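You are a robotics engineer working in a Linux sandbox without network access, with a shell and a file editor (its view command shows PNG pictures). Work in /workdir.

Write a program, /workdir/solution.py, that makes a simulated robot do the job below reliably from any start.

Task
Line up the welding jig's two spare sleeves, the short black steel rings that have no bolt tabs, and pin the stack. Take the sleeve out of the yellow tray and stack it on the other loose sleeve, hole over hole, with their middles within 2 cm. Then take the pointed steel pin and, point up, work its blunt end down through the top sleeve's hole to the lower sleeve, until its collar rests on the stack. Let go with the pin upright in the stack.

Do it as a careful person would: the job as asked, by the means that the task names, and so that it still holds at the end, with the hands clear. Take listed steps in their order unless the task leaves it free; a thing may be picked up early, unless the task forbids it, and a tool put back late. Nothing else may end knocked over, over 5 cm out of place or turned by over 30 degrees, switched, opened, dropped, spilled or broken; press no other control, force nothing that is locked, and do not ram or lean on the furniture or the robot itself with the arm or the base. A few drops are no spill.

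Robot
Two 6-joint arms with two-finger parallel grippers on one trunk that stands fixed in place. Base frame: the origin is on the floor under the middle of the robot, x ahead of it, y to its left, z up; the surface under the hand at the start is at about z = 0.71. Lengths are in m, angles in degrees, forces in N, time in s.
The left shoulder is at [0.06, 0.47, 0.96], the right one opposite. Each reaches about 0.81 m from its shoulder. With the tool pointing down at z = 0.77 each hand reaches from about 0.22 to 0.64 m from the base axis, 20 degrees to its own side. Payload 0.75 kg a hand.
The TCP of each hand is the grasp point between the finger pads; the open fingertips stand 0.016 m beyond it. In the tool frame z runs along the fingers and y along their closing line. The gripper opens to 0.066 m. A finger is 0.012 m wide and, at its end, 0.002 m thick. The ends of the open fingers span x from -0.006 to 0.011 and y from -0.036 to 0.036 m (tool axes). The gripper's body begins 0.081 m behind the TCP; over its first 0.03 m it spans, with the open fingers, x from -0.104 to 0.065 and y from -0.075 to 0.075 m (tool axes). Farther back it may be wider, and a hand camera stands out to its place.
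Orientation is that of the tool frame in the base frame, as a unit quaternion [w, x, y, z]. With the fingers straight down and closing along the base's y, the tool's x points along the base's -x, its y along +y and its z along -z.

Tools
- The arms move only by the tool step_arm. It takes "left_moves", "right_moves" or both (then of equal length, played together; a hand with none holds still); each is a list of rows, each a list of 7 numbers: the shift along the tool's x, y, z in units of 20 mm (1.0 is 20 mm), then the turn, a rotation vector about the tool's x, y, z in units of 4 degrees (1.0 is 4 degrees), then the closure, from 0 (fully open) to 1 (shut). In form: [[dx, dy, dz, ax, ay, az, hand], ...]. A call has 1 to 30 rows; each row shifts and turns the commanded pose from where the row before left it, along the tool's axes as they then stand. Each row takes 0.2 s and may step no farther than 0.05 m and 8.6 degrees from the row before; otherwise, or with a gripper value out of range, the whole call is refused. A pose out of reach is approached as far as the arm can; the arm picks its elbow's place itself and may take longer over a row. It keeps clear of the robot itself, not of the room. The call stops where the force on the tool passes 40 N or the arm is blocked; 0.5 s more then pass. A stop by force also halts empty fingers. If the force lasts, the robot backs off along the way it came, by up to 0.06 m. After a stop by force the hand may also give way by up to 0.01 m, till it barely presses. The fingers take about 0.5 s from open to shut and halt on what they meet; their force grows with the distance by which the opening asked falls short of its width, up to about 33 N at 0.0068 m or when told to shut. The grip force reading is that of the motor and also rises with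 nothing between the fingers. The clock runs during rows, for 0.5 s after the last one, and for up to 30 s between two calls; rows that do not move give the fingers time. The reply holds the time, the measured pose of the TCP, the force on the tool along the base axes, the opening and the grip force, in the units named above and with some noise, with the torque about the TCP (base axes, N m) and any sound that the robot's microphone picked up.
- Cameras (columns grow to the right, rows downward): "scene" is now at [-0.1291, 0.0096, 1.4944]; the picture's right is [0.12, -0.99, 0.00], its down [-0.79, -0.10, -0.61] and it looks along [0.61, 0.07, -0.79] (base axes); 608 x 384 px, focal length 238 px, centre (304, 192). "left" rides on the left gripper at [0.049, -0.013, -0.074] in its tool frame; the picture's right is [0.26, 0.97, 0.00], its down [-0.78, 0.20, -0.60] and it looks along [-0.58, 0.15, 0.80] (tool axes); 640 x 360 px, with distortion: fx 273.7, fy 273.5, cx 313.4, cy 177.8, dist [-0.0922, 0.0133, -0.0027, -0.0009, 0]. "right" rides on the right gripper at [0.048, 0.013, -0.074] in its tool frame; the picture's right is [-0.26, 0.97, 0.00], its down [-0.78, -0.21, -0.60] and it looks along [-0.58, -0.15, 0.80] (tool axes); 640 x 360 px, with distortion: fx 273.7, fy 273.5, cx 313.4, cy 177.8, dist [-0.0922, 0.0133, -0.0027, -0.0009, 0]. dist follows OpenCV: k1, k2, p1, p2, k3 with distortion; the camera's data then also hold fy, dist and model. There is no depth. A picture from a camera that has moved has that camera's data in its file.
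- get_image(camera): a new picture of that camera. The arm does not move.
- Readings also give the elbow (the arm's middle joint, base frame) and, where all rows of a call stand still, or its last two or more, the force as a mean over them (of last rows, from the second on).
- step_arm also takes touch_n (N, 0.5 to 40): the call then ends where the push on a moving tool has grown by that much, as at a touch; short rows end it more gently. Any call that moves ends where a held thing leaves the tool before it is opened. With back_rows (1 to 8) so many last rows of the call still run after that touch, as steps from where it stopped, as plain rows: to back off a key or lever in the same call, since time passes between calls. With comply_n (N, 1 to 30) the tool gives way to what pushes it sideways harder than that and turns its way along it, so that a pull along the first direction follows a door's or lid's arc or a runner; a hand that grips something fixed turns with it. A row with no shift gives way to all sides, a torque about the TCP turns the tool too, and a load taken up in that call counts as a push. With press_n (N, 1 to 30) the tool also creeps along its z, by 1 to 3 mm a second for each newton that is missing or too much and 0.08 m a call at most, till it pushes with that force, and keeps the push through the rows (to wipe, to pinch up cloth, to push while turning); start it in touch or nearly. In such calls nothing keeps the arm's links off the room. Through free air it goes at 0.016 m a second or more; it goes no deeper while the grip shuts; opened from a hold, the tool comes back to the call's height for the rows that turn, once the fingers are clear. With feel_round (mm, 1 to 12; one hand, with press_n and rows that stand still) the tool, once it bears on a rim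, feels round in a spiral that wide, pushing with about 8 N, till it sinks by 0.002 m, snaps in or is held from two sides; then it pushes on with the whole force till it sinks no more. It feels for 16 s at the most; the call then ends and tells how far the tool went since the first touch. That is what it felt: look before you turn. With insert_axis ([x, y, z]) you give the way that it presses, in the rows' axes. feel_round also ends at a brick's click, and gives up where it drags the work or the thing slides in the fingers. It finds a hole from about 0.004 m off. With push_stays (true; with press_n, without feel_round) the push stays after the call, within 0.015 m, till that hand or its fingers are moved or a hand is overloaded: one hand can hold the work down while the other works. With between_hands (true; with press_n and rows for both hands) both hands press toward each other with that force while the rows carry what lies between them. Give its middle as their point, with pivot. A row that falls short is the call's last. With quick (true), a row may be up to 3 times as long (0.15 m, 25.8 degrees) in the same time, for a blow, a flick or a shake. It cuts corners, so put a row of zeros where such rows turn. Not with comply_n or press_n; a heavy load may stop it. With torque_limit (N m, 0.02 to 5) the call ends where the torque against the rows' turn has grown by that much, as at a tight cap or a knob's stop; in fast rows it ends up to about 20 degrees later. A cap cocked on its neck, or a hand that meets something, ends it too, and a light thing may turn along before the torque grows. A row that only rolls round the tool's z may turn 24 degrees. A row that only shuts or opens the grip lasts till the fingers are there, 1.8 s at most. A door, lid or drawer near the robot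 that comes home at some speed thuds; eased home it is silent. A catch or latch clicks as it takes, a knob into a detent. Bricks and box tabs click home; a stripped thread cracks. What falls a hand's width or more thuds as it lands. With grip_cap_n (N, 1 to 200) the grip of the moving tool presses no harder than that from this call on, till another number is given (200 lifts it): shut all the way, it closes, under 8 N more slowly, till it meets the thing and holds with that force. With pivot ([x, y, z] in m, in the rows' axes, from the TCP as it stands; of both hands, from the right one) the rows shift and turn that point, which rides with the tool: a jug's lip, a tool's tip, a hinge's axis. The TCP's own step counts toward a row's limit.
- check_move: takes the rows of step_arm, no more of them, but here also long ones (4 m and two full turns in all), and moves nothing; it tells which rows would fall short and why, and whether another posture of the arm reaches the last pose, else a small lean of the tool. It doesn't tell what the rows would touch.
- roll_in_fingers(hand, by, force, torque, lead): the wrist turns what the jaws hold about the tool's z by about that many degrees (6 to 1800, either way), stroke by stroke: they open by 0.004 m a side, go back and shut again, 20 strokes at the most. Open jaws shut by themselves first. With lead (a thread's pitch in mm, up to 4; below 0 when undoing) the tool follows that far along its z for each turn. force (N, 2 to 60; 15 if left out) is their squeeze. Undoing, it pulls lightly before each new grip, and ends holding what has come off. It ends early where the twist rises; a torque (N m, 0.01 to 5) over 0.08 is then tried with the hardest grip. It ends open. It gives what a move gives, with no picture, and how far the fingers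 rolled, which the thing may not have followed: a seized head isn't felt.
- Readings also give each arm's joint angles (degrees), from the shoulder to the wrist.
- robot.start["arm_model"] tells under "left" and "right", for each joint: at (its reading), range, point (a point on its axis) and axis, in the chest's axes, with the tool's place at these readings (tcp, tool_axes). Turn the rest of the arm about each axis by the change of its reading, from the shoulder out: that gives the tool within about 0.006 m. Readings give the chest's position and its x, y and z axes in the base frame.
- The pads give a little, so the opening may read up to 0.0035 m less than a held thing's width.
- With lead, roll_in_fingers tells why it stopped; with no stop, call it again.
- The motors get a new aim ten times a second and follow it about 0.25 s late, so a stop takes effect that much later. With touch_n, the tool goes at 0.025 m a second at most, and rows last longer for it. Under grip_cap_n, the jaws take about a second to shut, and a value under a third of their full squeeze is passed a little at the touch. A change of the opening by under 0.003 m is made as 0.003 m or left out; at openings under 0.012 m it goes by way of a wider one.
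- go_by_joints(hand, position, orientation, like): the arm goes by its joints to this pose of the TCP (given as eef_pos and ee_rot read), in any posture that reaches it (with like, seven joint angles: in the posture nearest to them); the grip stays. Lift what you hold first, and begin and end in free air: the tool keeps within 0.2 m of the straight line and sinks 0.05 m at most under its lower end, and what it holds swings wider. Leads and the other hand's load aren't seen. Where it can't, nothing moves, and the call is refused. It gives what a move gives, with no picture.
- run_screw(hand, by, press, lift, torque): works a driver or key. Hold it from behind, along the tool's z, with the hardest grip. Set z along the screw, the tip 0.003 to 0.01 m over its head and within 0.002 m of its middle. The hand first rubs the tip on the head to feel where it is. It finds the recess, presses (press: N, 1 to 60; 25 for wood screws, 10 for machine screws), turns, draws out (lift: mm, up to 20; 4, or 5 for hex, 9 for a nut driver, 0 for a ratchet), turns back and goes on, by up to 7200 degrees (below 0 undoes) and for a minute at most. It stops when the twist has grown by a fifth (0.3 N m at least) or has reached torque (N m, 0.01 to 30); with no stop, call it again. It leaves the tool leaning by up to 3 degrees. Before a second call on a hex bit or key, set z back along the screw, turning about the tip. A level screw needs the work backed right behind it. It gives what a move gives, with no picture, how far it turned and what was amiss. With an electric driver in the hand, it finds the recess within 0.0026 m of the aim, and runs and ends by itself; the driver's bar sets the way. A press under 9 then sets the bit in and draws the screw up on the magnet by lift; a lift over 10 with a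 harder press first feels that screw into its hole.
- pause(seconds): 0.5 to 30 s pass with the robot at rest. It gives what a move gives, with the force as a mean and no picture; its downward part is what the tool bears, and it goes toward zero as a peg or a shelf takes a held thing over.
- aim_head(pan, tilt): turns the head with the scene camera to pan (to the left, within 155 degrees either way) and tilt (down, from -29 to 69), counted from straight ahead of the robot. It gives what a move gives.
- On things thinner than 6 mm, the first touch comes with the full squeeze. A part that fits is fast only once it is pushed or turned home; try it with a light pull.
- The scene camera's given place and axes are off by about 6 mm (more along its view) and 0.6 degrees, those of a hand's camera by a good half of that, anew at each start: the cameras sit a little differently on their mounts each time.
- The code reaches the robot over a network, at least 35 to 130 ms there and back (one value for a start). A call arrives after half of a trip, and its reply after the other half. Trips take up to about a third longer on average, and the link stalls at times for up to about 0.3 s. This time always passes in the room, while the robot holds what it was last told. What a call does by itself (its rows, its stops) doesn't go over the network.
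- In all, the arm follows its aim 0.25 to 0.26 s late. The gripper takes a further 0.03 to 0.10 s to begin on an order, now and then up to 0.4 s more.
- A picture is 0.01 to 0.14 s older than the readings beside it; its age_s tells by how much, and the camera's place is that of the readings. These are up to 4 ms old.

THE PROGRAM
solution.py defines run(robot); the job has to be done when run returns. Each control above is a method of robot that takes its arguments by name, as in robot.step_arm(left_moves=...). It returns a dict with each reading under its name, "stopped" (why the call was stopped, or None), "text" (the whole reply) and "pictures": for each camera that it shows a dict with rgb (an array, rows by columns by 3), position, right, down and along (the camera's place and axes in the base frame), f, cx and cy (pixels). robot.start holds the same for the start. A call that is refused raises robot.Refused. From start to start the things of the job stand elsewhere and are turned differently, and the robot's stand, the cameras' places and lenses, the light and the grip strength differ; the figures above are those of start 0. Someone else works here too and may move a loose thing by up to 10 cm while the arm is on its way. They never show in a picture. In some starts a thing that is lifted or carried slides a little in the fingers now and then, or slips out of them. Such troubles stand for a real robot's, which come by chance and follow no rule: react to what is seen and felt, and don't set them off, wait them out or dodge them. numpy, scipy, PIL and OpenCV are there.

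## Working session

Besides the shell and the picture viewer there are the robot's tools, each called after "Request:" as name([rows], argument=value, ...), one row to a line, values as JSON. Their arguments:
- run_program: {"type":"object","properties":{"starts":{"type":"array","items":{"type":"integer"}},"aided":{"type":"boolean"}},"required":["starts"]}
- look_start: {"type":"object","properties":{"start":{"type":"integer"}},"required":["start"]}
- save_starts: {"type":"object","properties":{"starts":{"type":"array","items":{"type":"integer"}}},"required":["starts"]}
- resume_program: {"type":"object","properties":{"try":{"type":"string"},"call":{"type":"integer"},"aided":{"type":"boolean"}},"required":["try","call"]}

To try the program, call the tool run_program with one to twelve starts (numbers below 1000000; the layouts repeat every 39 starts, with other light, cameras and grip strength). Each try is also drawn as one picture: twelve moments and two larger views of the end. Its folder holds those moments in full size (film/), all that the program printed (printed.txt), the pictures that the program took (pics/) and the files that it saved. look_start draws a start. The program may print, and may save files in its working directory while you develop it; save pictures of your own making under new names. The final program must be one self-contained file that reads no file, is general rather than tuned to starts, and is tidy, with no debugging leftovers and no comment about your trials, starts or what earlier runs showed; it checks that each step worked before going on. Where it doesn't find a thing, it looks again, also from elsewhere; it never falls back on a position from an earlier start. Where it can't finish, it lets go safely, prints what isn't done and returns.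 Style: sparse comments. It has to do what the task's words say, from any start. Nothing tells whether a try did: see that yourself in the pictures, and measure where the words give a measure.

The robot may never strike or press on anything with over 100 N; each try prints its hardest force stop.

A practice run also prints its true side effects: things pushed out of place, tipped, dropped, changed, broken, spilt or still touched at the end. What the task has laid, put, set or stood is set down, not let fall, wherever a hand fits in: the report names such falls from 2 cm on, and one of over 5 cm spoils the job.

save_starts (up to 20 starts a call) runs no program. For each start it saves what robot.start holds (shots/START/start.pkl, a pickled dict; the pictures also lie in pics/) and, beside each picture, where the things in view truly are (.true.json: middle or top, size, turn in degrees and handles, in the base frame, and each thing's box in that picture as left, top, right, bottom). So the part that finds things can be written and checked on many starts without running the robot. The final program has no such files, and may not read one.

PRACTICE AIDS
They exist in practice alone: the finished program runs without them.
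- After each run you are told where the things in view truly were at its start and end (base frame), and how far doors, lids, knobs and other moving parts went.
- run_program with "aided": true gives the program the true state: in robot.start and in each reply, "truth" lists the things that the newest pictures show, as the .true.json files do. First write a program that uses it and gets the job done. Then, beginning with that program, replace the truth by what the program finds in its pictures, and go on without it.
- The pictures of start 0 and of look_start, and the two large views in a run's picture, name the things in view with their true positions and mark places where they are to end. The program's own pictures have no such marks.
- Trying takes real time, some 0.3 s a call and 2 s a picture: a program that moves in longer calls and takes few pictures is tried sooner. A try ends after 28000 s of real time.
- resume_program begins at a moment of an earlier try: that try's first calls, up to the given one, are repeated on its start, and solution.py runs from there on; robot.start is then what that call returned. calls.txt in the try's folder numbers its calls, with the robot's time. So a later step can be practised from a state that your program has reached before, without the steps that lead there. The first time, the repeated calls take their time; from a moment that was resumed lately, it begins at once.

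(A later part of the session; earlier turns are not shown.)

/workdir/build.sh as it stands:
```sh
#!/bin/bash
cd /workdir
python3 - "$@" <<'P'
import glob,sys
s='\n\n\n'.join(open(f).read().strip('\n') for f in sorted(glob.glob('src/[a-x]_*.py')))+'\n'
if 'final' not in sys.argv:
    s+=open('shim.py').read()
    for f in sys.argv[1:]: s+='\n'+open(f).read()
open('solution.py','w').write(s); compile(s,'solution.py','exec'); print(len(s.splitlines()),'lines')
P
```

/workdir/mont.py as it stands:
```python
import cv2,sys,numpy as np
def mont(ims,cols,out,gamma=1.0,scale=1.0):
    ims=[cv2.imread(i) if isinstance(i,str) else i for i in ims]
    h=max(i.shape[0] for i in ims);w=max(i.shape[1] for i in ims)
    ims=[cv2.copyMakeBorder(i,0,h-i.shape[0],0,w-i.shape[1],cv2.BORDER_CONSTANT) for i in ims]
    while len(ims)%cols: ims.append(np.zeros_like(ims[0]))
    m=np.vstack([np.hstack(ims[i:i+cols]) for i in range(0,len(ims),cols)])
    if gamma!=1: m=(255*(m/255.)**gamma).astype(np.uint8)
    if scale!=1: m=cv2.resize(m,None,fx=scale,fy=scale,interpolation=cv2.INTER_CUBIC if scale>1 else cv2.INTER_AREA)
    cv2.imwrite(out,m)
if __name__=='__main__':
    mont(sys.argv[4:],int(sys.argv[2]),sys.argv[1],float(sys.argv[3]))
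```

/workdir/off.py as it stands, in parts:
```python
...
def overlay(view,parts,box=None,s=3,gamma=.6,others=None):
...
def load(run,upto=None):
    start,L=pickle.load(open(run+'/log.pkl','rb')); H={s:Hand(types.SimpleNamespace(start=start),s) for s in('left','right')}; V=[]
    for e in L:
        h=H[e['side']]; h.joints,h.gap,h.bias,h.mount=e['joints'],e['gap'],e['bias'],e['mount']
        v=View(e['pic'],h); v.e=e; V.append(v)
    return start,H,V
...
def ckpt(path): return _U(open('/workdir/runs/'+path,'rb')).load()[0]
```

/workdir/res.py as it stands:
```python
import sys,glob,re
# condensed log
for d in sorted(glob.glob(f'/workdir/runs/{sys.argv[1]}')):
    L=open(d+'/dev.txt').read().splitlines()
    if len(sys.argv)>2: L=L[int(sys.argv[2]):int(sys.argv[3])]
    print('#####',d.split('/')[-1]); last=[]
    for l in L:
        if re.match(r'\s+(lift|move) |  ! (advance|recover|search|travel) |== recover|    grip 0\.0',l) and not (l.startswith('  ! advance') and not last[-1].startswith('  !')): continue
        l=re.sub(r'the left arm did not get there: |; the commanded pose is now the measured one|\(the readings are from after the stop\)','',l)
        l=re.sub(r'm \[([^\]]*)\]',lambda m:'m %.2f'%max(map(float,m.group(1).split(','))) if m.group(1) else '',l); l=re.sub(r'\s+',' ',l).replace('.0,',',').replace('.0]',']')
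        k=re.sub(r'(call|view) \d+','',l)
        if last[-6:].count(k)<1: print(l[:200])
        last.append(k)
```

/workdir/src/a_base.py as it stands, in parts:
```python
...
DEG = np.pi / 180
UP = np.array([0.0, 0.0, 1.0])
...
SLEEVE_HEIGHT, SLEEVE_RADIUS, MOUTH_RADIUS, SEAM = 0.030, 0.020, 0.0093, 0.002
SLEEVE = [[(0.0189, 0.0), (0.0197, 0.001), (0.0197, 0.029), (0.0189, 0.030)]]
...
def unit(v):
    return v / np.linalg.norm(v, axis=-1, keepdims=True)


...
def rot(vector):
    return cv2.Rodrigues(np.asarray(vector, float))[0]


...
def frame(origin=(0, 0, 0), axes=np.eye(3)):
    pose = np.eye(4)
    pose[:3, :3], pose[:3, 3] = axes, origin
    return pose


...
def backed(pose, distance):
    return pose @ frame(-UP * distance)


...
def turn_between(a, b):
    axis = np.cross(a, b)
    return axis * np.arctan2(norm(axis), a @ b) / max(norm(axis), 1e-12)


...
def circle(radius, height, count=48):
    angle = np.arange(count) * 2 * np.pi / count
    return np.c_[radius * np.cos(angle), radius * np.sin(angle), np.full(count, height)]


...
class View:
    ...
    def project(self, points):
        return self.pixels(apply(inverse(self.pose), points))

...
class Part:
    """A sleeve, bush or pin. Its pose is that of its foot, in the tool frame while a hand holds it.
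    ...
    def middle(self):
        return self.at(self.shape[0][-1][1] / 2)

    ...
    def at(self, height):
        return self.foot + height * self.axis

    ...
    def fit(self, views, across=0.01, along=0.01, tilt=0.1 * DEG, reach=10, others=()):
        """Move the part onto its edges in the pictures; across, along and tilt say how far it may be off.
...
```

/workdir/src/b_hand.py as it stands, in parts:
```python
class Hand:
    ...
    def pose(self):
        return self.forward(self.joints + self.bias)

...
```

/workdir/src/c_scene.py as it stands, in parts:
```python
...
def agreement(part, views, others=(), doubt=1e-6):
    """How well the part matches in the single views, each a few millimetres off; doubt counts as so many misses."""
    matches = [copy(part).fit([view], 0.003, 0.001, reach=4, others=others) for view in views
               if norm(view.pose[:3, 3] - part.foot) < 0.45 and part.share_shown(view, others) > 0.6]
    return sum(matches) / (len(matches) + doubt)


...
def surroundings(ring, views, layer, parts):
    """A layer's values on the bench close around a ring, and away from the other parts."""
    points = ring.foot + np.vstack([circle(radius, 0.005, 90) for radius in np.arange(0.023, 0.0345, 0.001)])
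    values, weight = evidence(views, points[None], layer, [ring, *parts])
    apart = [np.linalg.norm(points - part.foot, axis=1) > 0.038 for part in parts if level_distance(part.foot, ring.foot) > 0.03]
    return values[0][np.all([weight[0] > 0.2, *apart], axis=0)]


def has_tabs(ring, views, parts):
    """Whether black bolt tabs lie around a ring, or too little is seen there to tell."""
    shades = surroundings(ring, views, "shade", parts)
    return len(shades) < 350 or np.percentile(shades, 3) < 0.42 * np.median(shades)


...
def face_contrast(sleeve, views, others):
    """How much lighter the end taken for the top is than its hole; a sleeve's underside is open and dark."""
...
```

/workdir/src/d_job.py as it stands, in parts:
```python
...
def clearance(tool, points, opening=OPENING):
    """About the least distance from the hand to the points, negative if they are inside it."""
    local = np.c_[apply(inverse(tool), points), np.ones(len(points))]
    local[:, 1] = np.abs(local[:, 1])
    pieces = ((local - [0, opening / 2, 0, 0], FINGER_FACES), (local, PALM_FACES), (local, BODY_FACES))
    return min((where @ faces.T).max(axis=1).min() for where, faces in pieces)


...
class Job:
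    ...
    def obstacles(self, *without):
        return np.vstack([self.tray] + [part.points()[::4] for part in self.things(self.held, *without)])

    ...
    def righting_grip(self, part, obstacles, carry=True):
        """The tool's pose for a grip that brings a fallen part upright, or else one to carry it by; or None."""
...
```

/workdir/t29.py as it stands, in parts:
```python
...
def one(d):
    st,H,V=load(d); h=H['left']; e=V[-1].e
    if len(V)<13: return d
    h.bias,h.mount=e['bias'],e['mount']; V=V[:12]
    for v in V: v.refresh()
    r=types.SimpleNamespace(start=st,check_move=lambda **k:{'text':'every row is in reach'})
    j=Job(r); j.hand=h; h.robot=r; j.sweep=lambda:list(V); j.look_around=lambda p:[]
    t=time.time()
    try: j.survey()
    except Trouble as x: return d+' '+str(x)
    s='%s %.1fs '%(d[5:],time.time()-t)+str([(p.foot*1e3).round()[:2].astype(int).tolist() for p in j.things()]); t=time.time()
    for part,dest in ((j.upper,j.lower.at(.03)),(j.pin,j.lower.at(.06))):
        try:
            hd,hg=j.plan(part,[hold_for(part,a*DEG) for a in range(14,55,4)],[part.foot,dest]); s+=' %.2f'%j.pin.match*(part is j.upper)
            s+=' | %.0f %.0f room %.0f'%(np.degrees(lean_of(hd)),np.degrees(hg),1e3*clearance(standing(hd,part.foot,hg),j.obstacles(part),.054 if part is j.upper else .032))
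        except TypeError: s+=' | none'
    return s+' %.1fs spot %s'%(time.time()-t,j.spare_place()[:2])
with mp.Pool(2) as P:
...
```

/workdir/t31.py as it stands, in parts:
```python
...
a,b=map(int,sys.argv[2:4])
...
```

```bash
cd /workdir && sed -i 's/j.spare_place()\[:2\]/np.array(j.spare_places())[:,:2].round(2).tolist()/' t29.py && python3 t29.py 025 2>&1 | cut -c1-330 | sed 's/\[\[[0-9, \[\]-]*\]\] 0/ 0/' | tail -14; ./build.sh exp9.py; echo '{"upper":["tilt"],"pin":["tilt","drop"]}' > kinds.txt
```

```text
025_start0 5.1s [[523, 184], [322, 232], [340, -84], [523, 104], [523, 184], [526, -273]] 0.77 | 18 -92 room 16 | 22 -32 room 10 5.5s spot [[0.33, 0.07], [0.38, 0.08], [0.43, 0.06], [0.29, 0.04]]
025_start11 6.0s [[425, 124], [225, 177], [336, -17], [423, 44], [424, 124]] 0.69 | 14 -1 room 11 | 18 -43 room 9 6.5s spot [[0.33, -0.12], [0.52, 0.0], [0.41, -0.09], [0.38, -0.13]]
025_start13 5.1s [[424, 74], [224, 127], [219, -86], [422, -6], [423, 74]] 0.79 | 14 -4 room 8 | 22 -47 room 9 5.5s spot [[0.33, -0.05], [0.33, -0.1], [0.38, -0.1], [0.53, -0.01]]
025_start17 5.6s [[483, 179], [283, 228], [276, 43], [483, 98], [482, 179], [481, -278]] 0.76 | 14 -97 room 20 | 22 -35 room 10 8.0s spot [[0.37, 0.07], [0.4, 0.03], [0.4, -0.02], [0.45, 0.0]]
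025_start19 5.8s [[431, 132], [231, 182], [346, -158], [431, 52], [431, 132]] 0.69 | 38 -119 room 2 | 38 -2 room 8 4.5s spot [[0.33, 0.02], [0.33, -0.03], [0.38, -0.04], [0.28, 0.02]]
025_start2 6.1s [[432, 125], [232, 177], [311, -148], [431, 45], [432, 125]] 0.69 | 30 -120 room 7 | 34 -13 room 11 4.9s spot [[0.33, 0.02], [0.33, -0.03], [0.38, -0.04], [0.28, 0.02]]
025_start23 4.2s [[628, 189], [425, 236], [420, -54], [628, 108], [627, 189]] 0.78 | 22 -3 room 13 | 26 -26 room 10 4.8s spot [[0.4, 0.06], [0.33, -0.01], [0.37, 0.02], [0.44, 0.09]]
025_start28 5.0s [[483, 131], [284, 179], [343, -165], [483, 51], [483, 131]] 0.68 | 38 -122 room 2 | 42 1 room 9 4.2s spot [[0.33, 0.02], [0.38, 0.02], [0.37, -0.03], [0.42, -0.03]]
025_start30 6.2s [[582, 29], [382, 79], [366, -137], [582, 29], [581, -51]] 0.81 | 34 -0 room 6 | 38 -40 room 10 2.8s spot [[0.45, -0.08], [0.4, -0.06], [0.49, -0.11], [0.48, 0.24]]
025_start36 4.0s [[580, 214], [380, 269], [499, -52], [577, 134], [578, 214], [563, -241]] 0.80 | 34 -92 room 5 | 38 4 room 9 4.1s spot [[0.34, 0.08], [0.38, 0.11], [0.31, 0.04], [0.43, 0.11]]
025_start5 6.6s [[469, 171], [271, 224], [409, -65], [467, 92], [469, 171]] 0.67 | 22 -109 room 13 | 26 -16 room 10 5.0s spot [[0.33, 0.07], [0.37, 0.04], [0.38, 0.09], [0.28, 0.07]]
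025_start6 5.2s [[542, 91], [341, 138], [474, -97], [542, 90], [543, 11]] 0.84 | 42 0 room 2 | 42 -8 room 9 3.5s spot [[0.33, -0.02], [0.39, -0.02], [0.44, -0.01], [0.3, -0.06]]
1406 lines
```

Request:
run_program(starts=[13,3,20,16,25,33], aided=true)

```text
start 13: the program ran to its end; ended at 1318 s after 1651 calls; force stops 2, the hardest at 40 N; side effects: none; picture: runs/028_start13/film.png
truly, at the start (base frame, m): spare bush middle [0.23, 0.13, 0.729], turned -90.0 degrees; spare bush middle [0.228, -0.082, 0.725], turned -116.0 degrees; locating pin middle [0.43, 0.08, 0.75], turned -90.0 degrees; shim middle [0.4, -0.315, 0.711], turned -65.0 degrees; pin tray middle [0.25, 0.13, 0.727], turned -90.0 degrees; front right hand clamp middle [0.673, -0.169, 1.195], turned to -0.0 degrees (shut 0.0, open 75.0); shim middle [0.51, -0.375, 0.712], turned -125.0 degrees; gusset bracket middle [0.55, 0.1, 0.728], turned -78.0 degrees
truly, at the end (base frame, m): spare bush middle [0.423, -0.141, 0.725], turned 163.0 degrees; spare bush middle [0.219, -0.084, 0.725], turned -114.0 degrees; locating pin middle [0.352, -0.081, 0.75], turned 107.0 degrees; shim middle [0.4, -0.315, 0.711], turned -65.0 degrees; shim middle [0.51, -0.375, 0.712], turned -125.0 degrees; gusset bracket middle [0.55, 0.1, 0.728], turned -78.0 degrees; pin tray middle [0.251, 0.144, 0.727], turned -92.0 degrees; gusset bracket middle [0.45, 0.64, 0.758], turned -90.0 degrees; front right hand clamp middle [0.673, -0.169, 1.195], turned to -0.0 degrees (shut 0.0, open 75.0)
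truly, parts that move: front right hand clamp turns from 0 (shut) to 75 (open) degrees: -0 at the start, -0 to -0 on the way, -0 at the end
{'upper': 'tilt', 'pin': 'tilt'}
advance: pretended slip
advance: the left arm did not get there: stopped in row 4 (left hand): the force on the tool passed its limit at 40 N (the readings are from after the stop); the commanded pose is now the measured one
advance: pretended slip
advance: the grip missed
advance: a part is not where it was
advance: a part was not found again
advance: the left arm did not get there: stopped in row 3 (left hand): the force on the tool passed its limit at 40 N (the readings are from after the stop); the commanded pose is now the measured one
advance: a part is not where it was
advance: a part was not found again
advance: the held part is not where it was in the fingers
advance: the right arm did not get there: out of reach
Not done: the sleeves are neither stacked nor pinned.

start 3: the program ran to its end; ended at 2829 s after 2839 calls; force stops 0; side effects: spare bush tipped; picture: runs/028_start3/film.png
truly, at the start (base frame, m): spare bush middle [0.28, 0.18, 0.729], turned -90.0 degrees; spare bush middle [0.379, 0.036, 0.725], turned 108.0 degrees; locating pin middle [0.48, 0.13, 0.75], turned -90.0 degrees; shim middle [0.45, -0.265, 0.711], turned -65.0 degrees; pin tray middle [0.3, 0.18, 0.727], turned -90.0 degrees; gusset bracket middle [0.6, 0.15, 0.728], turned -78.0 degrees; shim middle [0.56, -0.325, 0.712], turned -125.0 degrees; gusset bracket middle [0.5, 0.69, 0.758], turned -90.0 degrees; front right hand clamp middle [0.723, -0.119, 1.195], turned to -0.0 degrees (shut 0.0, open 75.0)
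truly, at the end (base frame, m): spare bush middle [0.282, 0.205, 0.729], turned 116.0 degrees; spare bush middle [0.379, 0.036, 0.725], turned 108.0 degrees; locating pin middle [0.48, 0.13, 0.75], turned -90.0 degrees; shim middle [0.45, -0.265, 0.711], turned -65.0 degrees; shim middle [0.56, -0.325, 0.712], turned -125.0 degrees; gusset bracket middle [0.6, 0.15, 0.728], turned -78.0 degrees; pin tray middle [0.306, 0.171, 0.727], turned -89.0 degrees; front right hand clamp middle [0.723, -0.119, 1.195], turned to -0.0 degrees (shut 0.0, open 75.0)
truly, parts that move: front right hand clamp turns from 0 (shut) to 75 (open) degrees: -0 at the start, -0 to -0 on the way, -0 at the end
{'upper': 'tilt', 'pin': 'drop'}
advance: pretended slip
advance: a part was not found again
advance: a part was not found again
advance: a part was not found again
advance: a part was not found again
advance: a part was not found again
advance: a part was not found again
advance: a part was not found again
advance: a part was not found again
advance: a part was not found again
advance: a pose is out of the left arm's reach
advance: a part was not found again
advance: a part was not found again
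advance: a part was not found again
advance: a part was not found again
advance: a part was not found again
advance: a part was not found again
advance: a part was not found again
Not done: the sleeves are neither stacked nor pinned.

start 20: the program ran to its end; ended at 729 s after 690 calls; force stops 4, the hardest at 44 N; side effects: spare bush tipped; pin tray was pushed out of place; spare bush was pushed out of place; picture: runs/028_start20/film.png
truly, at the start (base frame, m): spare bush middle [0.33, 0.18, 0.729], turned -90.0 degrees; spare bush middle [0.41, 0.067, 0.725], turned 176.0 degrees; locating pin middle [0.53, 0.13, 0.75], turned -90.0 degrees; pin tray middle [0.35, 0.18, 0.727], turned -90.0 degrees; shim middle [0.5, -0.265, 0.711], turned -65.0 degrees
truly, at the end (base frame, m): spare bush middle [0.318, 0.152, 0.734], turned -158.0 degrees; spare bush middle [0.336, -0.011, 0.725], turned -160.0 degrees; locating pin middle [0.53, 0.13, 0.75], turned -90.0 degrees; pin tray middle [0.392, 0.125, 0.727], turned -80.0 degrees; shim middle [0.5, -0.265, 0.711], turned -65.0 degrees; gusset bracket middle [0.65, 0.15, 0.728], turned -78.0 degrees; shim middle [0.61, -0.325, 0.712], turned -125.0 degrees
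{'upper': 'tilt', 'pin': 'drop'}
advance: pretended slip
advance: the left arm did not get there: stopped in row 4 (left hand): the force on the tool passed its limit at 42 N (the readings are from after the stop); the commanded pose is now the measured one
advance: a part is not where it was
advance: the left arm did not get there: stopped in row 4 (left hand): the force on the tool passed its limit at 43 N (the readings are from after the stop); the commanded pose is now the measured one
advance: a part is not where it was
advance: the left arm did not get there: stopped in row 4 (left hand): the force on the tool passed its limit at 40 N (the readings are from after the stop); the commanded pose is now the measured one
advance: a part is not where it was
advance: the left arm did not get there: stopped in row 3 (left hand): the force on the tool passed its limit at 44 N (the readings are from after the stop); the commanded pose is now the measured one
advance: a part is not where it was
advance: something is in the hand's way
advance: a part is not where it was
advance: a part is not where it was
Not done: the sleeves are neither stacked nor pinned.

start 16: the program ran to its end; ended at 609 s after 1081 calls; force stops 0; side effects: pin tipped; pin was dropped, not set down; picture: runs/028_start16/film.png
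truly, at the start (base frame, m): spare bush middle [0.33, 0.23, 0.729], turned -90.0 degrees; spare bush middle [0.434, -0.074, 0.725], turned 101.0 degrees; locating pin middle [0.53, 0.18, 0.75], turned -90.0 degrees; pin tray middle [0.35, 0.23, 0.727], turned -90.0 degrees; shim middle [0.5, -0.215, 0.711], turned -65.0 degrees; gusset bracket middle [0.65, 0.2, 0.728], turned -78.0 degrees; shim middle [0.61, -0.275, 0.712], turned -125.0 degrees
truly, at the end (base frame, m): spare bush middle [0.434, -0.077, 0.755], turned -101.0 degrees; spare bush middle [0.434, -0.074, 0.725], turned 101.0 degrees; locating pin middle [0.421, 0.131, 0.722], turned -91.0 degrees; gusset bracket middle [0.65, 0.2, 0.728], turned -78.0 degrees; pin tray middle [0.35, 0.236, 0.727], turned -88.0 degrees; shim middle [0.5, -0.215, 0.711], turned -65.0 degrees; shim middle [0.61, -0.275, 0.712], turned -125.0 degrees
{'upper': 'tilt', 'pin': 'drop'}
advance: pretended slip
advance: the left arm did not get there: stopped in row 5 (left hand): the held thing left the tool; the commanded pose is now the measured one
advance: pretended slip
advance: a pose is out of the left arm's reach
advance: a pose is out of the left arm's reach
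advance: a pose is out of the left arm's reach
advance: a pose is out of the left arm's reach
advance: a pose is out of the left arm's reach
advance: a pose is out of the left arm's reach
advance: a pose is out of the left arm's reach
advance: a pose is out of the left arm's reach
advance: a pose is out of the left arm's reach
advance: a pose is out of the left arm's reach
advance: a pose is out of the left arm's reach
Not done: the pin is not in the stack.
rise: a pose is out of the left arm's reach

start 25: the program ran to its end; ended at 1669 s after 2455 calls; force stops 0; side effects: spare bush tipped; picture: runs/028_start25/film.png
truly, at the start (base frame, m): spare bush middle [0.33, 0.18, 0.729], turned -90.0 degrees; spare bush middle [0.421, -0.009, 0.725], turned -154.0 degrees; locating pin middle [0.53, 0.13, 0.75], turned -90.0 degrees; pin tray middle [0.35, 0.18, 0.727], turned -90.0 degrees; gusset bracket middle [0.65, 0.15, 0.728], turned -78.0 degrees; shim middle [0.5, -0.265, 0.711], turned -65.0 degrees
truly, at the end (base frame, m): spare bush middle [0.326, 0.015, 0.73], turned -59.0 degrees; spare bush middle [0.421, -0.009, 0.725], turned -154.0 degrees; pin tray middle [0.35, 0.18, 0.727], turned -90.0 degrees; shim middle [0.5, -0.265, 0.711], turned -65.0 degrees; shim middle [0.61, -0.325, 0.712], turned -125.0 degrees
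{'upper': 'tilt', 'pin': 'tilt'}
advance: pretended slip
advance: the left arm did not get there: stopped in row 5 (left hand): the held thing left the tool; the commanded pose is now the measured one
advance: the left arm did not get there: stopped in row 5 (left hand): the held thing left the tool; the commanded pose is now the measured one
Not done: the sleeves are neither stacked nor pinned.

start 33: the program ran to its end; ended at 1442 s after 1623 calls; force stops 0; side effects: pin tipped; picture: runs/028_start33/film.png
truly, at the start (base frame, m): spare bush middle [0.38, 0.28, 0.729], turned -90.0 degrees; spare bush middle [0.352, -0.008, 0.725], turned 172.0 degrees; locating pin middle [0.58, 0.23, 0.75], turned -90.0 degrees; pin tray middle [0.4, 0.28, 0.727], turned -90.0 degrees; shim middle [0.55, -0.165, 0.711], turned -65.0 degrees; shim middle [0.66, -0.225, 0.712], turned -125.0 degrees; gusset bracket middle [0.7, 0.25, 0.728], turned -78.0 degrees
truly, at the end (base frame, m): spare bush middle [0.352, -0.009, 0.755], turned 141.0 degrees; spare bush middle [0.352, -0.008, 0.725], turned 172.0 degrees; locating pin middle [0.351, 0.102, 0.722], turned 93.0 degrees; pin tray middle [0.4, 0.28, 0.727], turned -90.0 degrees; gusset bracket middle [0.7, 0.25, 0.728], turned -78.0 degrees; shim middle [0.55, -0.165, 0.711], turned -65.0 degrees
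{'upper': 'tilt', 'pin': 'tilt'}
advance: pretended slip
advance: pretended slip
advance: the grip missed
advance: a part is not where it was
advance: a part was not found again
advance: a part was not found again
Not done: the pin is not in the stack.
```

```bash
cd /workdir && python3 res.py 028_start25 | grep -v "^ v[0-9]* held\|^plan\|sink\|grip 0\|let go" | head -50; python3 res.py 028_start33 | tail -n +38 | grep -v "^ v[0-9]* held\|^plan\|sink\|let go"| head -60
```

```text
##### 028_start25
{'upper': 'tilt', 'pin': 'tilt'}
== advance, call 0
cal True [ 0. -0.09 -0.04 2.67 -0.43 -2.57]
survey [('pin', [528, 121, 707]), ('upper', [328, 175, 712]), ('lower', [416, -15, 708]), ('?', [525, 42, 709]), ('?', [528, 122, 708]), ('?', [514, -327, 711])]
 v12 upper [327.2 175.1 713.2] m 0.92 
 v13 upper [327.1 175.3 712.6] m 0.93 
 v14 upper [327. 175.3 712. ] m 0.89 
dropped upper [('spare bush', [0.284, 0.049, 0.73], 90), ('spare bush', [0.421, -0.009, 0.725], 0), ('locating pin', [0.53, 0.13, 0.75], 0)]
 ! advance pretended slip view 15 call 63
== advance, call 65
 sightings 7 [(0.89, [280, 44, 727], [-0.3, -0.9, -0]), (0.88, [280, 44, 727], [-0.3, -0.9, -0]), (0.87, [280, 44, 727], [-0.3, -0.9, -0])]
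 sightings 7 [(0.95, [280, 44, 726], [0.3, 1, 0]), (0.95, [280, 44, 726], [0.3, 1, 0])]
search upper [280. 44. 726.] [0.31 0.95 0.02] 0.0 view 29
righting upper z [-0.15 -0.48 -0.87] x [ 0.27 0.82 -0.5 ] hold lean -59
 v30 upper [275.4 31.5 728.3] m 0.81 
 v31 upper [275.8 31.6 728. ] m 0.81 
 v32 upper [275.6 31.5 727.4] m 0.78 
put_aside upper
 way down lean -36 [0.32 0.01 0.71] heading 79 axis [-0.08 -0.41 0.91]
== advance, call 199
 sightings 7 [(0.78, [321, 7, 726], [0, -0, -1])]
search upper [321. 7. 726.] [ 0. -0. -1.] 0.0 view 40
righting upper z [ 0.56 0.18 -0.81] x [-0.77 -0.25 -0.59] hold lean -144
 v41 upper [320.4 7.2 739.2] m 0.96 
 v42 upper [320.6 7.7 738.3] m 0.96 
 v43 upper [320.9 8. 737.8] m 0.92 
put_aside upper
 way down lean 36 [0.32 0.01 0.71] heading 19 axis [-0.01 -0.01 -1. ]
== advance, call 338
 sightings 7 [(0.83, [321, 9, 723], [0, 0, -1])]
search upper [321. 9. 723.] [ 0. 0. -1.] 0.0 view 51
righting upper z [ 0.58 0.12 -0.81] x [-0.79 -0.16 -0.59] hold lean -144
 v52 upper [320. 8.8 739. ] m 0.98 
 v53 upper [320.4 8.9 738.3] m 0.95 
 v54 upper [320.5 9.1 737.6] m 0.89 
put_aside upper
 way down lean 36 [0.32 0.01 0.71] heading -101 axis [ 0.01 0.01 -1. ]
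== advance, call 495
 sightings 7 [(0.82, [320, 9, 723], [-0, 0, -1])]
search upper [320. 9. 723.] [-0. 0. -1.] 0.0 view 63
righting upper z [ 0.58 0.1 -0.81] x [-0.8 -0.14 -0.59] hold lean -144
 v64 upper [319. 8.1 738.7] m 0.97 
 v65 upper [319.3 8.3 738. ] m 0.97 
 v66 upper [319.8 8.7 737.6] m 0.91 
put_aside upper
 way down lean 36 [0.32 0.01 0.71] heading 9 axis [-0.01 -0.01 -1. ]
== advance, call 633
 sightings 7 [(0.81, [321, 8, 723], [-0, 0, -1])]
search upper [321. 8. 723.] [-0. 0. -1.] 0.0 view 74
put_aside upper
 way down lean -36 [0.36 0.1 0.71] heading -121 axis [0.12 0.19 0.97]
== advance, call 275
 sightings 7 [(0.98, [361, 99, 723], [0, 0, 1])]
search upper [361. 99. 723.] [0. 0. 1.] 0.0 view 51
 v52 upper [360.2 99.9 708.9] m 0.97 
 v53 upper [360.1 99.8 708.2] m 0.96 
 v54 upper [360.2 99.8 707.7] m 0.89 
 grip 0 0.0426
 v56 lower [354.8 -6.9 709.4] m 0.94 rel [-52.32 -26.98 27.84]
 v57 lower [355.6 -6.2 709.4] m 0.96 rel [-2.28 -1.25 17.57]
 v58 lower [355.5 -6. 709.3] m 0.96 rel [-0.02 0.32 4.74]
 v60 upper [356. -6.6 738.6] m 1.00 
 v60 lower [355.6 -6.2 709.3] m 1.00 
== advance, call 361
 v61 pin [585.3 231.9 704.3] m 0.97 
 v62 pin [584.2 231.8 704.1] m 0.98 
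 v63 pin [584.3 232.2 705.2] m 0.98 
 grip 0 0.0168
TEXT ['heard: thud']
 grip 0 0.0
dropped pin [('spare bush', [0.352, -0.009, 0.755], 0), ('spare bush', [0.352, -0.008, 0.725], 0), ('locating pin', [0.455, 0.03, 0.722], 98)]
 ! advance pretended slip view 64 call 402
== advance, call 404
 sightings 7 [(0.77, [459, 31, 719], [0.8, -0.5, -0.2])]
 sightings 7 [(0.7, [459, 34, 714], [0.8, -0.5, -0.2])]
search pin [459. 34. 714.] [ 0.83 -0.53 -0.16] 0.0 view 78
righting pin z [ 0.22 -0.14 -0.97] x [-0.81 0.52 -0.26] hold lean 114
 v79 pin [428. 52.5 721. ] m 0.72 
 v80 pin [427.4 52.9 723. ] m 0.74 
 v81 pin [426.4 53.3 724.5] m 0.84 
 grip 0 0.0171
put_aside pin
 way down lean 12 [0.36 0.1 0.71] heading -161 axis [-0.93 -0.32 -0.2 ]
== advance, call 556
 sightings 7 [(0.86, [360, 90, 719], [-1, -0.3, -0.1]), (0.53, [544, 216, 727], [-0.2, -1, -0.2]), (0.51, [371, 97, 722], [1, 0.2, -0.1])]
search pin [360. 90. 719.] [-0.96 -0.25 -0.14] 0.0 view 89
righting pin z [-0.25 -0.07 -0.97] x [-0.93 -0.25 0.26] hold lean -113
 v90 pin [397.3 100.6 724.9] m 0.60 
 v91 pin [397.2 100.4 723.9] m 0.68 
 v92 pin [397.8 100. 724.4] m 0.66 
 grip 0 0.0138
 ! advance the grip missed view 92 call 607
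== advance, call 607
righting pin z [-0.25 -0.06 -0.97] x [-0.94 -0.24 0.26] hold lean -113
 v93 pin [397.8 100. 724.4] m 0.25 MISS
 ! advance a part is not where it was view 93 call 614
 sightings 7 [(0.58, [353, 101, 719], [-1, -0.2, -0.1])]
 sightings 19 [(0.58, [353, 101, 719], [-1, -0.2, -0.1])]
 ! advance a part was not found again view 112 call 674
 sightings 7 [(0.67, [352, 102, 722], [-0.9, -0.3, -0.1]), (0.53, [365, 107, 725], [0.9, 0.3, -0])]
search pin [352. 102. 722.] [-0.94 -0.31 -0.14] 0.0 view 119
righting pin z [ 0.64 0.21 -0.74] x [-0.71 -0.23 -0.67] hold lean -56
 v120 pin [391.5 111.7 725.1] m 0.90 
 v121 pin [391.9 111.9 725.1] m 0.93 
 v122 pin [391.6 111.9 725.1] m 0.97 
 grip 0 0.0168
put_aside pin
 way down lean 36 [0.36 0.1 0.71] heading -1 axis [-1. 0.03 -0.09]
== advance, call 797
```

```bash
cd /workdir && F='^ v[0-9]* held\|^plan\|let go\|^cal\|^survey\|== advance'; python3 res.py 028_start20 | grep -v "$F" | cut -c1-150 | head -32;  python3 res.py 028_start3 | grep -v "$F" | cut -c1-150| head -24; python3 res.py 028_start16 | grep -v "$F" | cut -c1-150 | tail -24
```

```text
##### 028_start20
{'upper': 'tilt', 'pin': 'drop'}
 v12 upper [325.4 178.4 713.7] m 0.99 
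 v13 upper [325.6 178.7 713.3] m 0.96 
 v14 upper [325.7 178.9 712.9] m 0.85 
 grip 0 0.0398
 grip 0 0.0
dropped upper [('spare bush', [0.28, 0.228, 0.734], 90), ('spare bush', [0.41, 0.067, 0.725], 0), ('locating pin', [0.53, 0.13, 0.75], 0)]
 ! advance pretended slip view 15 call 59
 sightings 7 [(0.93, [277, 225, 732], [-0.2, 1, -0]), (0.93, [277, 225, 732], [-0.2, 1, -0])]
 sightings 7 [(0.83, [277, 226, 733], [-0.2, 1, -0]), (0.82, [277, 226, 733], [-0.2, 1, -0])]
search upper [277. 226. 733.] [-0.18 0.98 -0.03] 0.0 view 29
righting upper z [ 0.09 -0.49 -0.87] x [ 0.15 -0.85 0.5 ] hold lean 62
 v30 upper [279.2 210.4 732.2] m 0.92 
 v31 upper [278.9 210.8 732.7] m 0.99 
 ! move stopped in row 4 (left hand): the force on the tool passed its limit at 42 N view 31 call 136
 ! advance stopped in row 4 (left hand): the force on the tool passed its limit at 42 N view 31 call 136
righting upper z [ 0. 0. -1.] x [ 0.2 -0.98 0. ] hold lean 92
 v32 upper [278.9 210.8 732.7] m 0.31 MISS
 ! advance a part is not where it was view 32 call 143
 sightings 7 [(0.86, [289, 205, 732], [-0.2, 1, -0]), (0.76, [289, 205, 732], [-0.2, 1, -0])]
search upper [289. 205. 732.] [-0.2 0.98 -0. ] 0.0 view 39
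righting upper z [ 0.05 -0.25 -0.97] x [ 0.19 -0.95 0.26] hold lean 75
 v40 upper [292.2 190.1 731.4] m 0.97 
 v41 upper [291.9 190.7 731.1] m 0.84 
 ! move stopped in row 4 (left hand): the force on the tool passed its limit at 43 N view 41 call 185
 ! advance stopped in row 4 (left hand): the force on the tool passed its limit at 43 N view 41 call 185
righting upper z [ 0. 0. -1.] x [-0.2 0.98 0. ] hold lean -90
 v42 upper [291.9 190.7 731.1] m 0.39 MISS
 ! advance a part is not where it was view 42 call 193
 sightings 7 [(0.79, [299, 191, 732], [-0.2, 1, -0]), (0.79, [299, 191, 732], [-0.2, 1, -0])]
search upper [299. 191. 732.] [-0.21 0.98 -0.02] 0.0 view 49
##### 028_start3
{'upper': 'tilt', 'pin': 'drop'}
 v12 upper [284. 178.7 715.1] m 1.00 
 v13 upper [284.2 178.5 714.3] m 1.00 
 v14 upper [284. 178.7 713.4] m 0.96 
 grip 0 0.0399
 grip 0 0.0
dropped upper [('spare bush', [0.282, 0.205, 0.729], 180), ('spare bush', [0.379, 0.036, 0.725], 0), ('locating pin', [0.48, 0.13, 0.75], 0)]
 ! advance pretended slip view 15 call 59
 sightings 7 [(0.57, [287, 200, 734], [-0.2, 1, -0.2]), (0.51, [284, 203, 730], [0.5, 0.8, -0.3])]
 sightings 7 []
 sightings 7 [(0.61, [286, 201, 730], [-0.9, 0.4, -0.3]), (0.52, [286, 202, 729], [1, 0, 0.3])]
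 sightings 19 [(0.77, [286, 202, 730], [0, -0, -1]), (0.57, [287, 201, 733], [-0.2, 1, -0.2]), (0.55, [286, 200, 733], [-0.4, 0.9, -0.2])]
 sightings 7 [(0.52, [286, 201, 729], [-0.9, 0.4, -0.3])]
 ! advance a part was not found again view 62 call 248
 sightings 7 [(0.53, [287, 201, 729], [-0.1, 1, -0.3])]
 sightings 19 [(0.73, [286, 201, 729], [0, -0, -1]), (0.56, [704, -68, 736], [0.9, -0.3, 0.2]), (0.53, [287, 201, 729], [-0.1, 1, -0.3])]
 sightings 7 [(0.52, [286, 201, 729], [-0.9, 0.4, -0.3])]
 sightings 1 []
 ! advance a part was not found again view 96 call 372
 sightings 19 [(0.76, [287, 202, 729], [0, -0, -1])]
 sightings 7 [(0.5, [287, 202, 730], [-0.6, 0.8, -0.3])]
 sightings 7 [(0.56, [287, 201, 730], [-0.1, 1, -0.3])]
 sightings 19 [(0.76, [286, 202, 729], [-0, -0, -1]), (0.76, [710, -75, 738], [0.4, 0.9, -0.1]), (0.56, [287, 201, 730], [-0.1, 1, -0.3])]
 way down lean -44 [0.34 0.08 0.71] heading 86 axis [ 0.01 -0.08 1. ]
 sink 20 [-1.62 1.45 -1.43 0.14 0.02 1.36] lag 0.93 0.62
 sightings 7 [(0.93, [342, 79, 725], [-0, -0, 1])]
search upper [342. 79. 725.] [-0. -0. 1.] 0.0 view 62
 v63 upper [342.4 80.9 709.6] m 1.00 
 v64 upper [342.2 81.1 709.5] m 1.00 
 v65 upper [342.1 80.9 709.3] m 1.00 
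 grip 0 0.0395
 v67 lower [440.5 -67.5 711.3] m 0.87 rel [-57.16 -11.53 26.24]
 v68 lower [441.8 -67.3 710.7] m 0.87 rel [-4.99 -0.91 15.95]
 v69 lower [441.9 -67.1 710.6] m 0.99 rel [ 0.86 -0.65 6.47]
 sink 13 [-0.92 0.17 0.04 -0.04 0.1 -0.27] lag 0.64 -0.07
 v71 upper [441.5 -69.9 741. ] m 0.93 
 v71 lower [442. -67.5 710.6] m 1.00 
 v72 pin [536.3 187.5 707.9] m 0.93 
 v73 pin [536.3 187.8 708. ] m 0.97 
 v74 pin [535.1 188. 708.9] m 0.99 
 grip 0 0.0168
 grip 0 0.0
dropped pin [('spare bush', [0.434, -0.077, 0.755], 0), ('spare bush', [0.434, -0.074, 0.725], 0), ('locating pin', [0.421, 0.131, 0.722], 98)]
 ! advance pretended slip view 75 call 465
 sightings 6 [(0.82, [427, 137, 721], [1, -0.1, -0.1]), (0.56, [416, 139, 718], [-0.9, 0.3, -0.2])]
 sightings 1 []
 ! advance a pose is out of the left arm's reach view 83 call 651
```

```bash
cd /workdir && F='^ v[0-9]* held\|^plan\|let go\|^cal\|^survey\|== advance\|sink'; python3 res.py 028_start13 | grep -v "$F" | cut -c1-150 | head -80
```

```text
##### 028_start13
{'upper': 'tilt', 'pin': 'tilt'}
 v12 upper [225.5 127.6 712.9] m 0.92 
 v13 upper [225.4 127.1 712.3] m 0.74 
 v14 upper [225.4 127.1 711.8] m 0.65 
 grip 0 0.0425
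 grip 0 0.0
dropped upper [('spare bush', [0.234, 0.166, 0.734], 90), ('spare bush', [0.228, -0.082, 0.725], 0), ('locating pin', [0.43, 0.08, 0.75], 0)]
 ! advance pretended slip view 15 call 216
 sightings 7 [(1, [228, 163, 731], [-0.4, 0.9, -0]), (1, [228, 163, 731], [-0.4, 0.9, -0]), (1, [228, 163, 731], [-0.4, 0.9, -0])]
 sightings 7 [(0.98, [228, 162, 731], [-0.4, 0.9, -0]), (0.98, [228, 162, 731], [-0.4, 0.9, -0]), (0.98, [228, 162, 731], [-0.4, 0.9, -0])]
search upper [228. 162. 731.] [-0.35 0.94 -0. ] 0.0 view 29
righting upper z [-0.24 -0.09 -0.97] x [-0.9 -0.34 0.26] hold lean 165
 v30 upper [233. 148.5 731.9] m 1.00 
 v31 upper [232.6 148.6 731.9] m 1.00 
 v32 upper [232.5 148.6 731.4] m 0.99 
 grip 0 0.03
put_aside upper
 way down lean 12 [ 0.33 -0.05 0.71] heading -43 axis [ 0.67 0.74 -0.01]
 ! advance stopped in row 4 (left hand): the force on the tool passed its limit at 40 N view 39 call 372
 sightings 7 [(0.99, [326, -47, 726], [0.7, 0.7, 0]), (0.99, [326, -47, 726], [0.7, 0.7, 0]), (0.98, [326, -47, 726], [0.7, 0.7, 0])]
search upper [326. -47. 726.] [0.68 0.74 0.01] 0.0 view 46
righting upper z [-0.4 -0.43 -0.81] x [ 0.55 0.6 -0.59] hold lean -53
 v47 upper [316.1 -57.5 727.8] m 0.84 
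 v48 upper [315.7 -57.2 727.8] m 0.74 
 v49 upper [315.9 -57.6 727.3] m 0.74 
 grip 0 0.0395
put_aside upper
 way down lean -36 [ 0.33 -0.1 0.71] heading 95 axis [ 0.03 -0.29 0.96]
 sightings 3 [(0.98, [331, -101, 723], [-0, 0, 1])]
search upper [ 331. -101. 723.] [-0. 0. 1.] 0.0 view 53
 v54 upper [330.9 -99.4 708.6] m 0.97 
 v55 upper [331.1 -99.2 708. ] m 0.93 
 v56 upper [331.3 -99.5 707.5] m 0.91 
 grip 0 0.0425
 v58 lower [220.9 -84.8 707.8] m 0.82 rel [27.24 -2.87 30.84]
 v59 lower [220.1 -85.1 706.5] m 0.69 rel [ 1.52 0.37 16.98]
 v60 lower [220.2 -85.1 706.4] m 0.84 rel [-0.55 0.56 4.01]
 v62 upper [223.8 -84.4 737.3] m 0.88 
 v62 lower [220. -85.1 706.4] m 1.00 
 v63 pin [425. 73.3 706.2] m 0.97 
 v64 pin [424.7 73.8 706.6] m 0.99 
 v65 pin [424.3 74. 707.3] m 0.98 
 grip 0 0.017
 grip 0 0.0
dropped pin [('spare bush', [0.232, -0.081, 0.755], 0), ('locating pin', [0.284, -0.093, 0.722], 98)]
 ! advance pretended slip view 66 call 695
 sightings 7 [(0.88, [275, -97, 717], [0.1, -1, -0.1])]
 sightings 5 [(0.85, [276, -97, 718], [0.1, -1, -0.1])]
search pin [276. -97. 718.] [ 0.05 -0.99 -0.14] 0.0 view 78
righting pin z [ 0.04 -0.67 -0.74] x [-0.04 0.74 -0.67] hold lean 140
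 v79 pin [273.7 -59. 724. ] m 0.94 
 v80 pin [273.8 -58.6 724.3] m 0.93 
 v81 pin [270.4 -62.7 724.4] m 0.67 
 grip 0 0.0248
 ! advance the grip missed view 81 call 785
righting pin z [ 0.06 -0.5 -0.87] x [ 0.11 -0.86 0.5 ] hold lean -128
 v82 pin [267. -64.2 724.2] m 0.84 
 v83 pin [267. -64.7 723.9] m 0.84 
 v84 pin [267. -64.7 723.9] m 0.19 MISS
 ! advance a part is not where it was view 84 call 797
 sightings 5 []
 sightings 17 []
 ! advance a part was not found again view 101 call 846
 ! advance stopped in row 3 (left hand): the force on the tool passed its limit at 40 N view 103 call 857
 sightings 5 [(0.82, [266, -109, 719], [0.4, -0.9, -0.1]), (0.52, [260, -97, 719], [-0.5, 0.9, 0])]
search pin [ 266. -109. 719.] [ 0.42 -0.9 -0.15] 0.0 view 108
righting none
righting pin z [-0.31 0.67 -0.67] x [ 0.28 -0.61 -0.74] hold lean -50
 v121 pin [242.4 -68.8 725.3] m 0.61 
 v122 pin [244.3 -66.3 724.5] m 0.81 
 v123 pin [245.1 -66.9 724.3] m 0.81 
 grip 0 0.0168
put_aside pin
 way down lean -50 [ 0.34 -0.08 0.71] heading -106 axis [0. 0. 1.]
 sightings 7 []
 sightings 19 [(0.88, [341, -77, 749], [-0, -0, 1])]
search pin [341. -77. 749.] [-0. -0. 1.] 0.0 view 143
 v144 pin [343.1 -78.9 706.4] m 0.88 
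 v145 pin [343.2 -79. 706.2] m 0.89 
```

```bash
cd /workdir && cat t30.py t31.py; cat > t34.py <<'E'
from off import *
j=ckpt('028_start20/'+sys.argv[1]); st,H,V=load('runs/028_start20'); ims=[]
for k in (24,30,31,32):
    v=V[k]; im=overlay(v,[],s=1); 
    for p in v.project(j.tray): cv2.circle(im,tuple(np.round(p).astype(int)),1,(0,0,255),-1)
    ims.append(im)
cv2.imwrite('v/a.png',np.vstack([np.hstack(ims[:2]),np.hstack(ims[2:])]))
print((j.tray[:4]*1e3).round()); pose=j.righting_grip(j.upper,j.obstacles(j.upper)); print(pose, [clearance(p,j.obstacles(j.upper),.054)*1e3 for p in (pose,backed(pose,.02),backed(pose,.035))])
print([t for t in st['truth'] if 'tray' in t['name']])
E
ls runs/028_start20 | grep ck_ | sort -t_ -k2 -n | head -6 | tr '\n' ' '; python3 t34.py $(ls runs/028_start20 | grep ck_ | sort -t_ -k2 -n | sed -n 4p); python3 t31.py 028_start16 80 90 | tail -12
```

```text
from off import *
# last fit of each part per view, 2 columns
run=sys.argv[1]; st,H,V=load('runs/'+run); ims=[]
for i in map(int,sys.argv[2:]):
    v=V[i]; h=v.hand; parts=[]; seen=[]
    for name,local,held,m,_ in sorted(v.e['fits'],key=lambda f:-f[3]):
        if any(n==name and hd==held and (held or norm(l[:3,3]-local[:3,3])<.02) for n,hd,l in seen): continue
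        seen.append((name,held,local))
        p=Part(PIN if name=='pin' else SLEEVE,local); p.holder=h if held else None; parts.append(p); print(i,name,held,round(m,2),local[:3,3]*1e3)
    h.joints,h.bias,h.mount=v.e['joints'],v.e['bias'],v.e['mount']
    im=overlay(v,parts[:4],s=1 if len(sys.argv)>8 else 2,others=[]); im=cv2.resize(im,(800,450),interpolation=cv2.INTER_AREA) if len(sys.argv)<=8 else im
    cv2.putText(im,str(i),(5,20),0,.7,(0,255,255),2); ims.append(im)
if len(ims)%2: ims.append(ims[0]*0)
cv2.imwrite('v/a.png',np.vstack([np.hstack(ims[i:i+2]) for i in range(0,len(ims),2)]))
from off import *
run=sys.argv[1]; st,H,V=load('runs/'+run); M=pickle.load(open('runs/'+run+'/mov.pkl','rb'))
a,b=map(int,sys.argv[2:4])
for side,c,j,n,_,gap,nv in M:
    if a<=nv<=b:
        h=H[side]; p=h.forward(j+h.bias); print(nv,side,n,np.degrees(j).round(1),np.degrees(c-j).round(1),(p[:3,3]*1e3).round(),p[:3,2],'STOP' if np.all(c==j) else '')
ck_0.pkl ck_25.pkl ck_61.pkl ck_125.pkl ck_136.pkl ck_143.pkl [[444. 113. 744.]
 [248. 113. 744.]
 [248. 261. 744.]
 [444. 261. 744.]]
[[ 0.14 -0.98  0.1   0.28]
 [-0.8  -0.18 -0.58  0.23]
 [ 0.59  0.   -0.81  0.74]
 [ 0.    0.    0.    1.  ]] [np.float64(-2.9015918061772834), np.float64(-1.6371648679288504), np.float64(5.572914636461401)]
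[{'name': 'pin tray', 'centre': [0.35, 0.18, 0.727], 'size': [0.152, 0.2, 0.035], 'yaw': -90.0, 'tilt': 0, 'foot_top_z': [0.71, 0.745]}]
80 left 12 [ 39.9  41.   67.7   6.2  66.6 -38.9] [ 0.   0.2 -0.1 -0.4 -0.1  0.1] [469. 115. 853.] [ 0.03 -0.09 -1.  ] 
81 left 12 [ 41.3  64.3  23.2  -6.9  91.5 -95.8] [ 0.2 -0.7  2.3 -0.4 -1.4 -0.2] [532. 101. 854.] [ 0.12  0.12 -0.98] 
```

View /workdir/v/a.png

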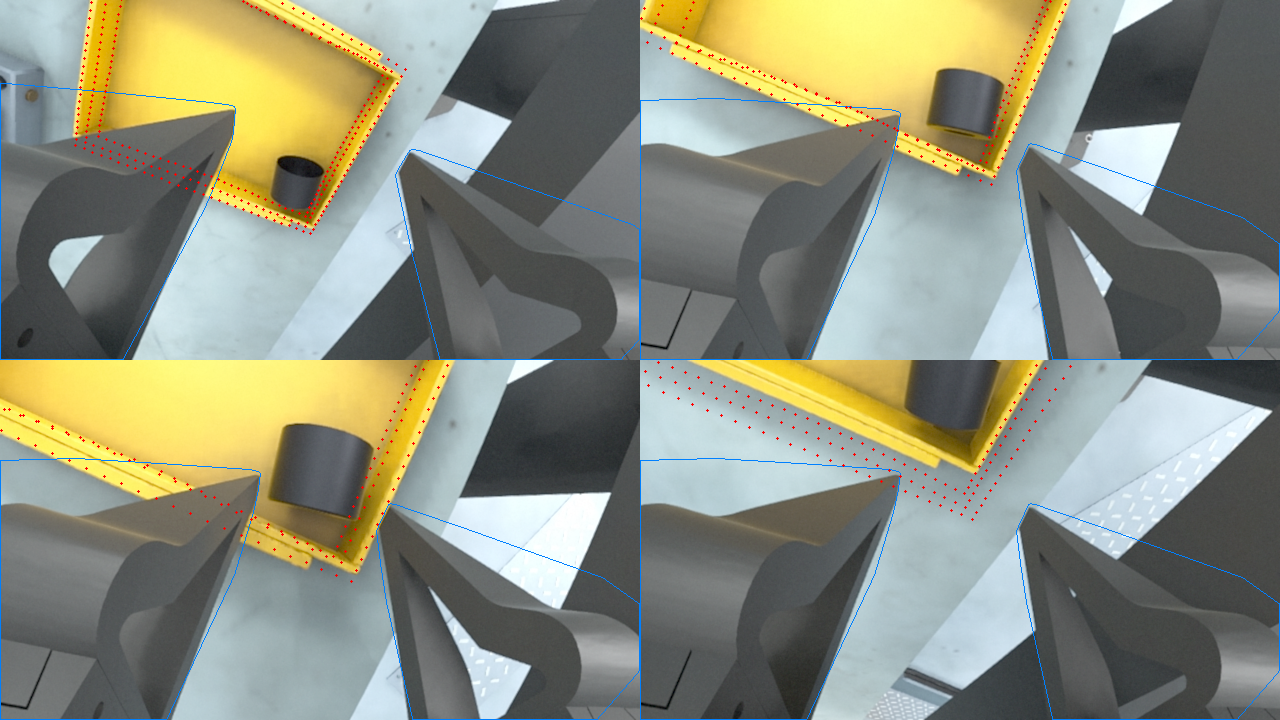

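```bash
cd /workdir && tail -32 runs/028_start13/dev.txt | cut -c1-170; cat > t35.py <<'E'
from off import *
def case(run,a,b,mid,axis):
    st,H,V=load('runs/'+run); vs=V[a:b]
    ax=unit(np.array(axis,float)); R=rot(turn_between(UP,ax)) if ax[2]>-.9 else rot([np.pi,0,0])
    p=Part(SLEEVE,frame(np.array(mid)/1e3-.015*ax,R)); p.fit(vs,.005,.005,5*DEG,8)
    o=Part(SLEEVE, p.pose @ frame(UP * SLEEVE_HEIGHT, rot([np.pi, 0, 0])))
    print(run,a,'match %.2f agree %.2f'%(p.match,agreement(p,vs)),'contrast %.2f %.2f'%(face_contrast(p,vs,[]),face_contrast(o,vs,[])),'tabs',has_tabs(p,vs,[]),len(surroundings(p,vs,'shade',[])))
    row=[]
    for v in vs[:8]:
        c=np.round(v.project(p.middle[None])[0]).astype(int); im=cv2.copyMakeBorder((255*(v.rgb[:,:,::-1]/255.)**.6).astype(np.uint8),400,400,400,400,0)
        c=np.clip(c,-300,700)+400; im=cv2.resize(im[c[1]-45:c[1]+45,c[0]-45:c[0]+45],(160,160),interpolation=cv2.INTER_CUBIC)
        s=''
        for q in (p,o):
            f=unit(v.pose[:3,3]-q.at(.03))@q.axis
            if f>.15: s='%s %.2f %.1f'%('po'[q is o],f,face_contrast(q,[v],[]))
        cv2.putText(im,s,(2,14),0,.5,(0,0,255),1); row.append(im)
    return np.hstack(row+[row[0]*0]*(8-len(row)))
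cv2.imwrite('v/a.png',np.vstack([case('028_start25',16,23,(280,44,727),(.3,1,0)),case('028_start25',23,30,(280,44,727),(.3,1,0)),case('028_start3',16,23,(286,202,729),(0,0,-1)),case('028_start20',16,23,(277,226,733),(-.2,1,0)),case('028_start25',34,41,(321,7,726),(0,0,-1))]))
E
python3 t35.py
```

```text
    lift 12
put_aside upper
  way down lean 18 [ 0.41 -0.14  0.71] heading 73 axis [-0. -0.  1.]
    sink 23 [-1.52 -1.68  1.41 -0.12  0.34  1.05] lag 0.97 0.23
    let go at [ 411.52 -138.32  708.59] [-0.01 -0.    1.  ]
    grip 0.066 0.0655
== advance, call 1471
  sightings 7 [(0.96, [412.0, -138.0, 723.0], [-0.0, 0.0, 1.0])]
search upper [ 412. -138.  723.] [-0.  0.  1.] 0.0 view 217
== advance, call 1503
plan right (18.0, 73.4)
    grip 0.056 0.0555
  v218 upper [ 411.2 -139.   709.6] m 0.95 
  v219 upper [ 411.5 -139.1  709.1] m 0.94 
    move 1 [-0.46  0.19  0.71  0.29 -0.2   0.3 ]
  v220 upper [ 411.6 -139.1  709. ] m 0.87 
    move 0 [-0.34  0.2   0.64  0.28 -0.2   0.3 ]
    grip 0 0.0425
    lift 8
  v221 held [ 8.7 -0.5 21.5] ax [18.   0.4] m [0.91] gap 0.0425 z 723.3
plan right (18.0, 137.4)
  v222 held [ 8.7 -0.5 21.5] ax [18.   0.4] m [0.64, 0.65, 0.69, 0.53, 0.15, 0.48] gap 0.0425 z 775.8
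  v222 lower [208.8 -83.8 707.5] m 0.85 rel [59.92 16.23 38.37]
  v223 held [ 8.2 -0.7 22. ] ax [17.6  0.6] m [0.73, 0.73, 0.26, 0.27, 0.3, 0.73] gap 0.0425 z 753.7
  v223 lower [208.4 -84.6 706.7] m 0.63 rel [ 0.71  0.89 17.03]
  ! move the right arm did not get there: out of reach view 223 call 1620
  ! advance the right arm did not get there: out of reach view 223 call 1620
put_aside upper
  way down lean 18 [ 0.41 -0.14  0.71] heading 53 axis [ 0. -0.  1.]
    sink 22 [-1.96 -2.17  1.32 -0.08  0.46  0.3 ] lag 0.92 0.61
    let go at [ 411.96 -137.83  708.68] [-0.01 -0.    1.  ]
    grip 0.066 0.0655
028_start25 16 match 0.78 agree 0.86 contrast 0.97 1.70 tabs False 793
028_start25 23 match 0.85 agree 0.90 contrast 0.88 1.70 tabs False 802
028_start3 16 match 0.83 agree 0.95 contrast 1.70 1.11 tabs False 1072
028_start20 16 match 0.84 agree 0.86 contrast 1.70 0.85 tabs False 793
028_start25 34 match 0.74 agree 0.88 contrast 1.70 1.13 tabs False 1080
```

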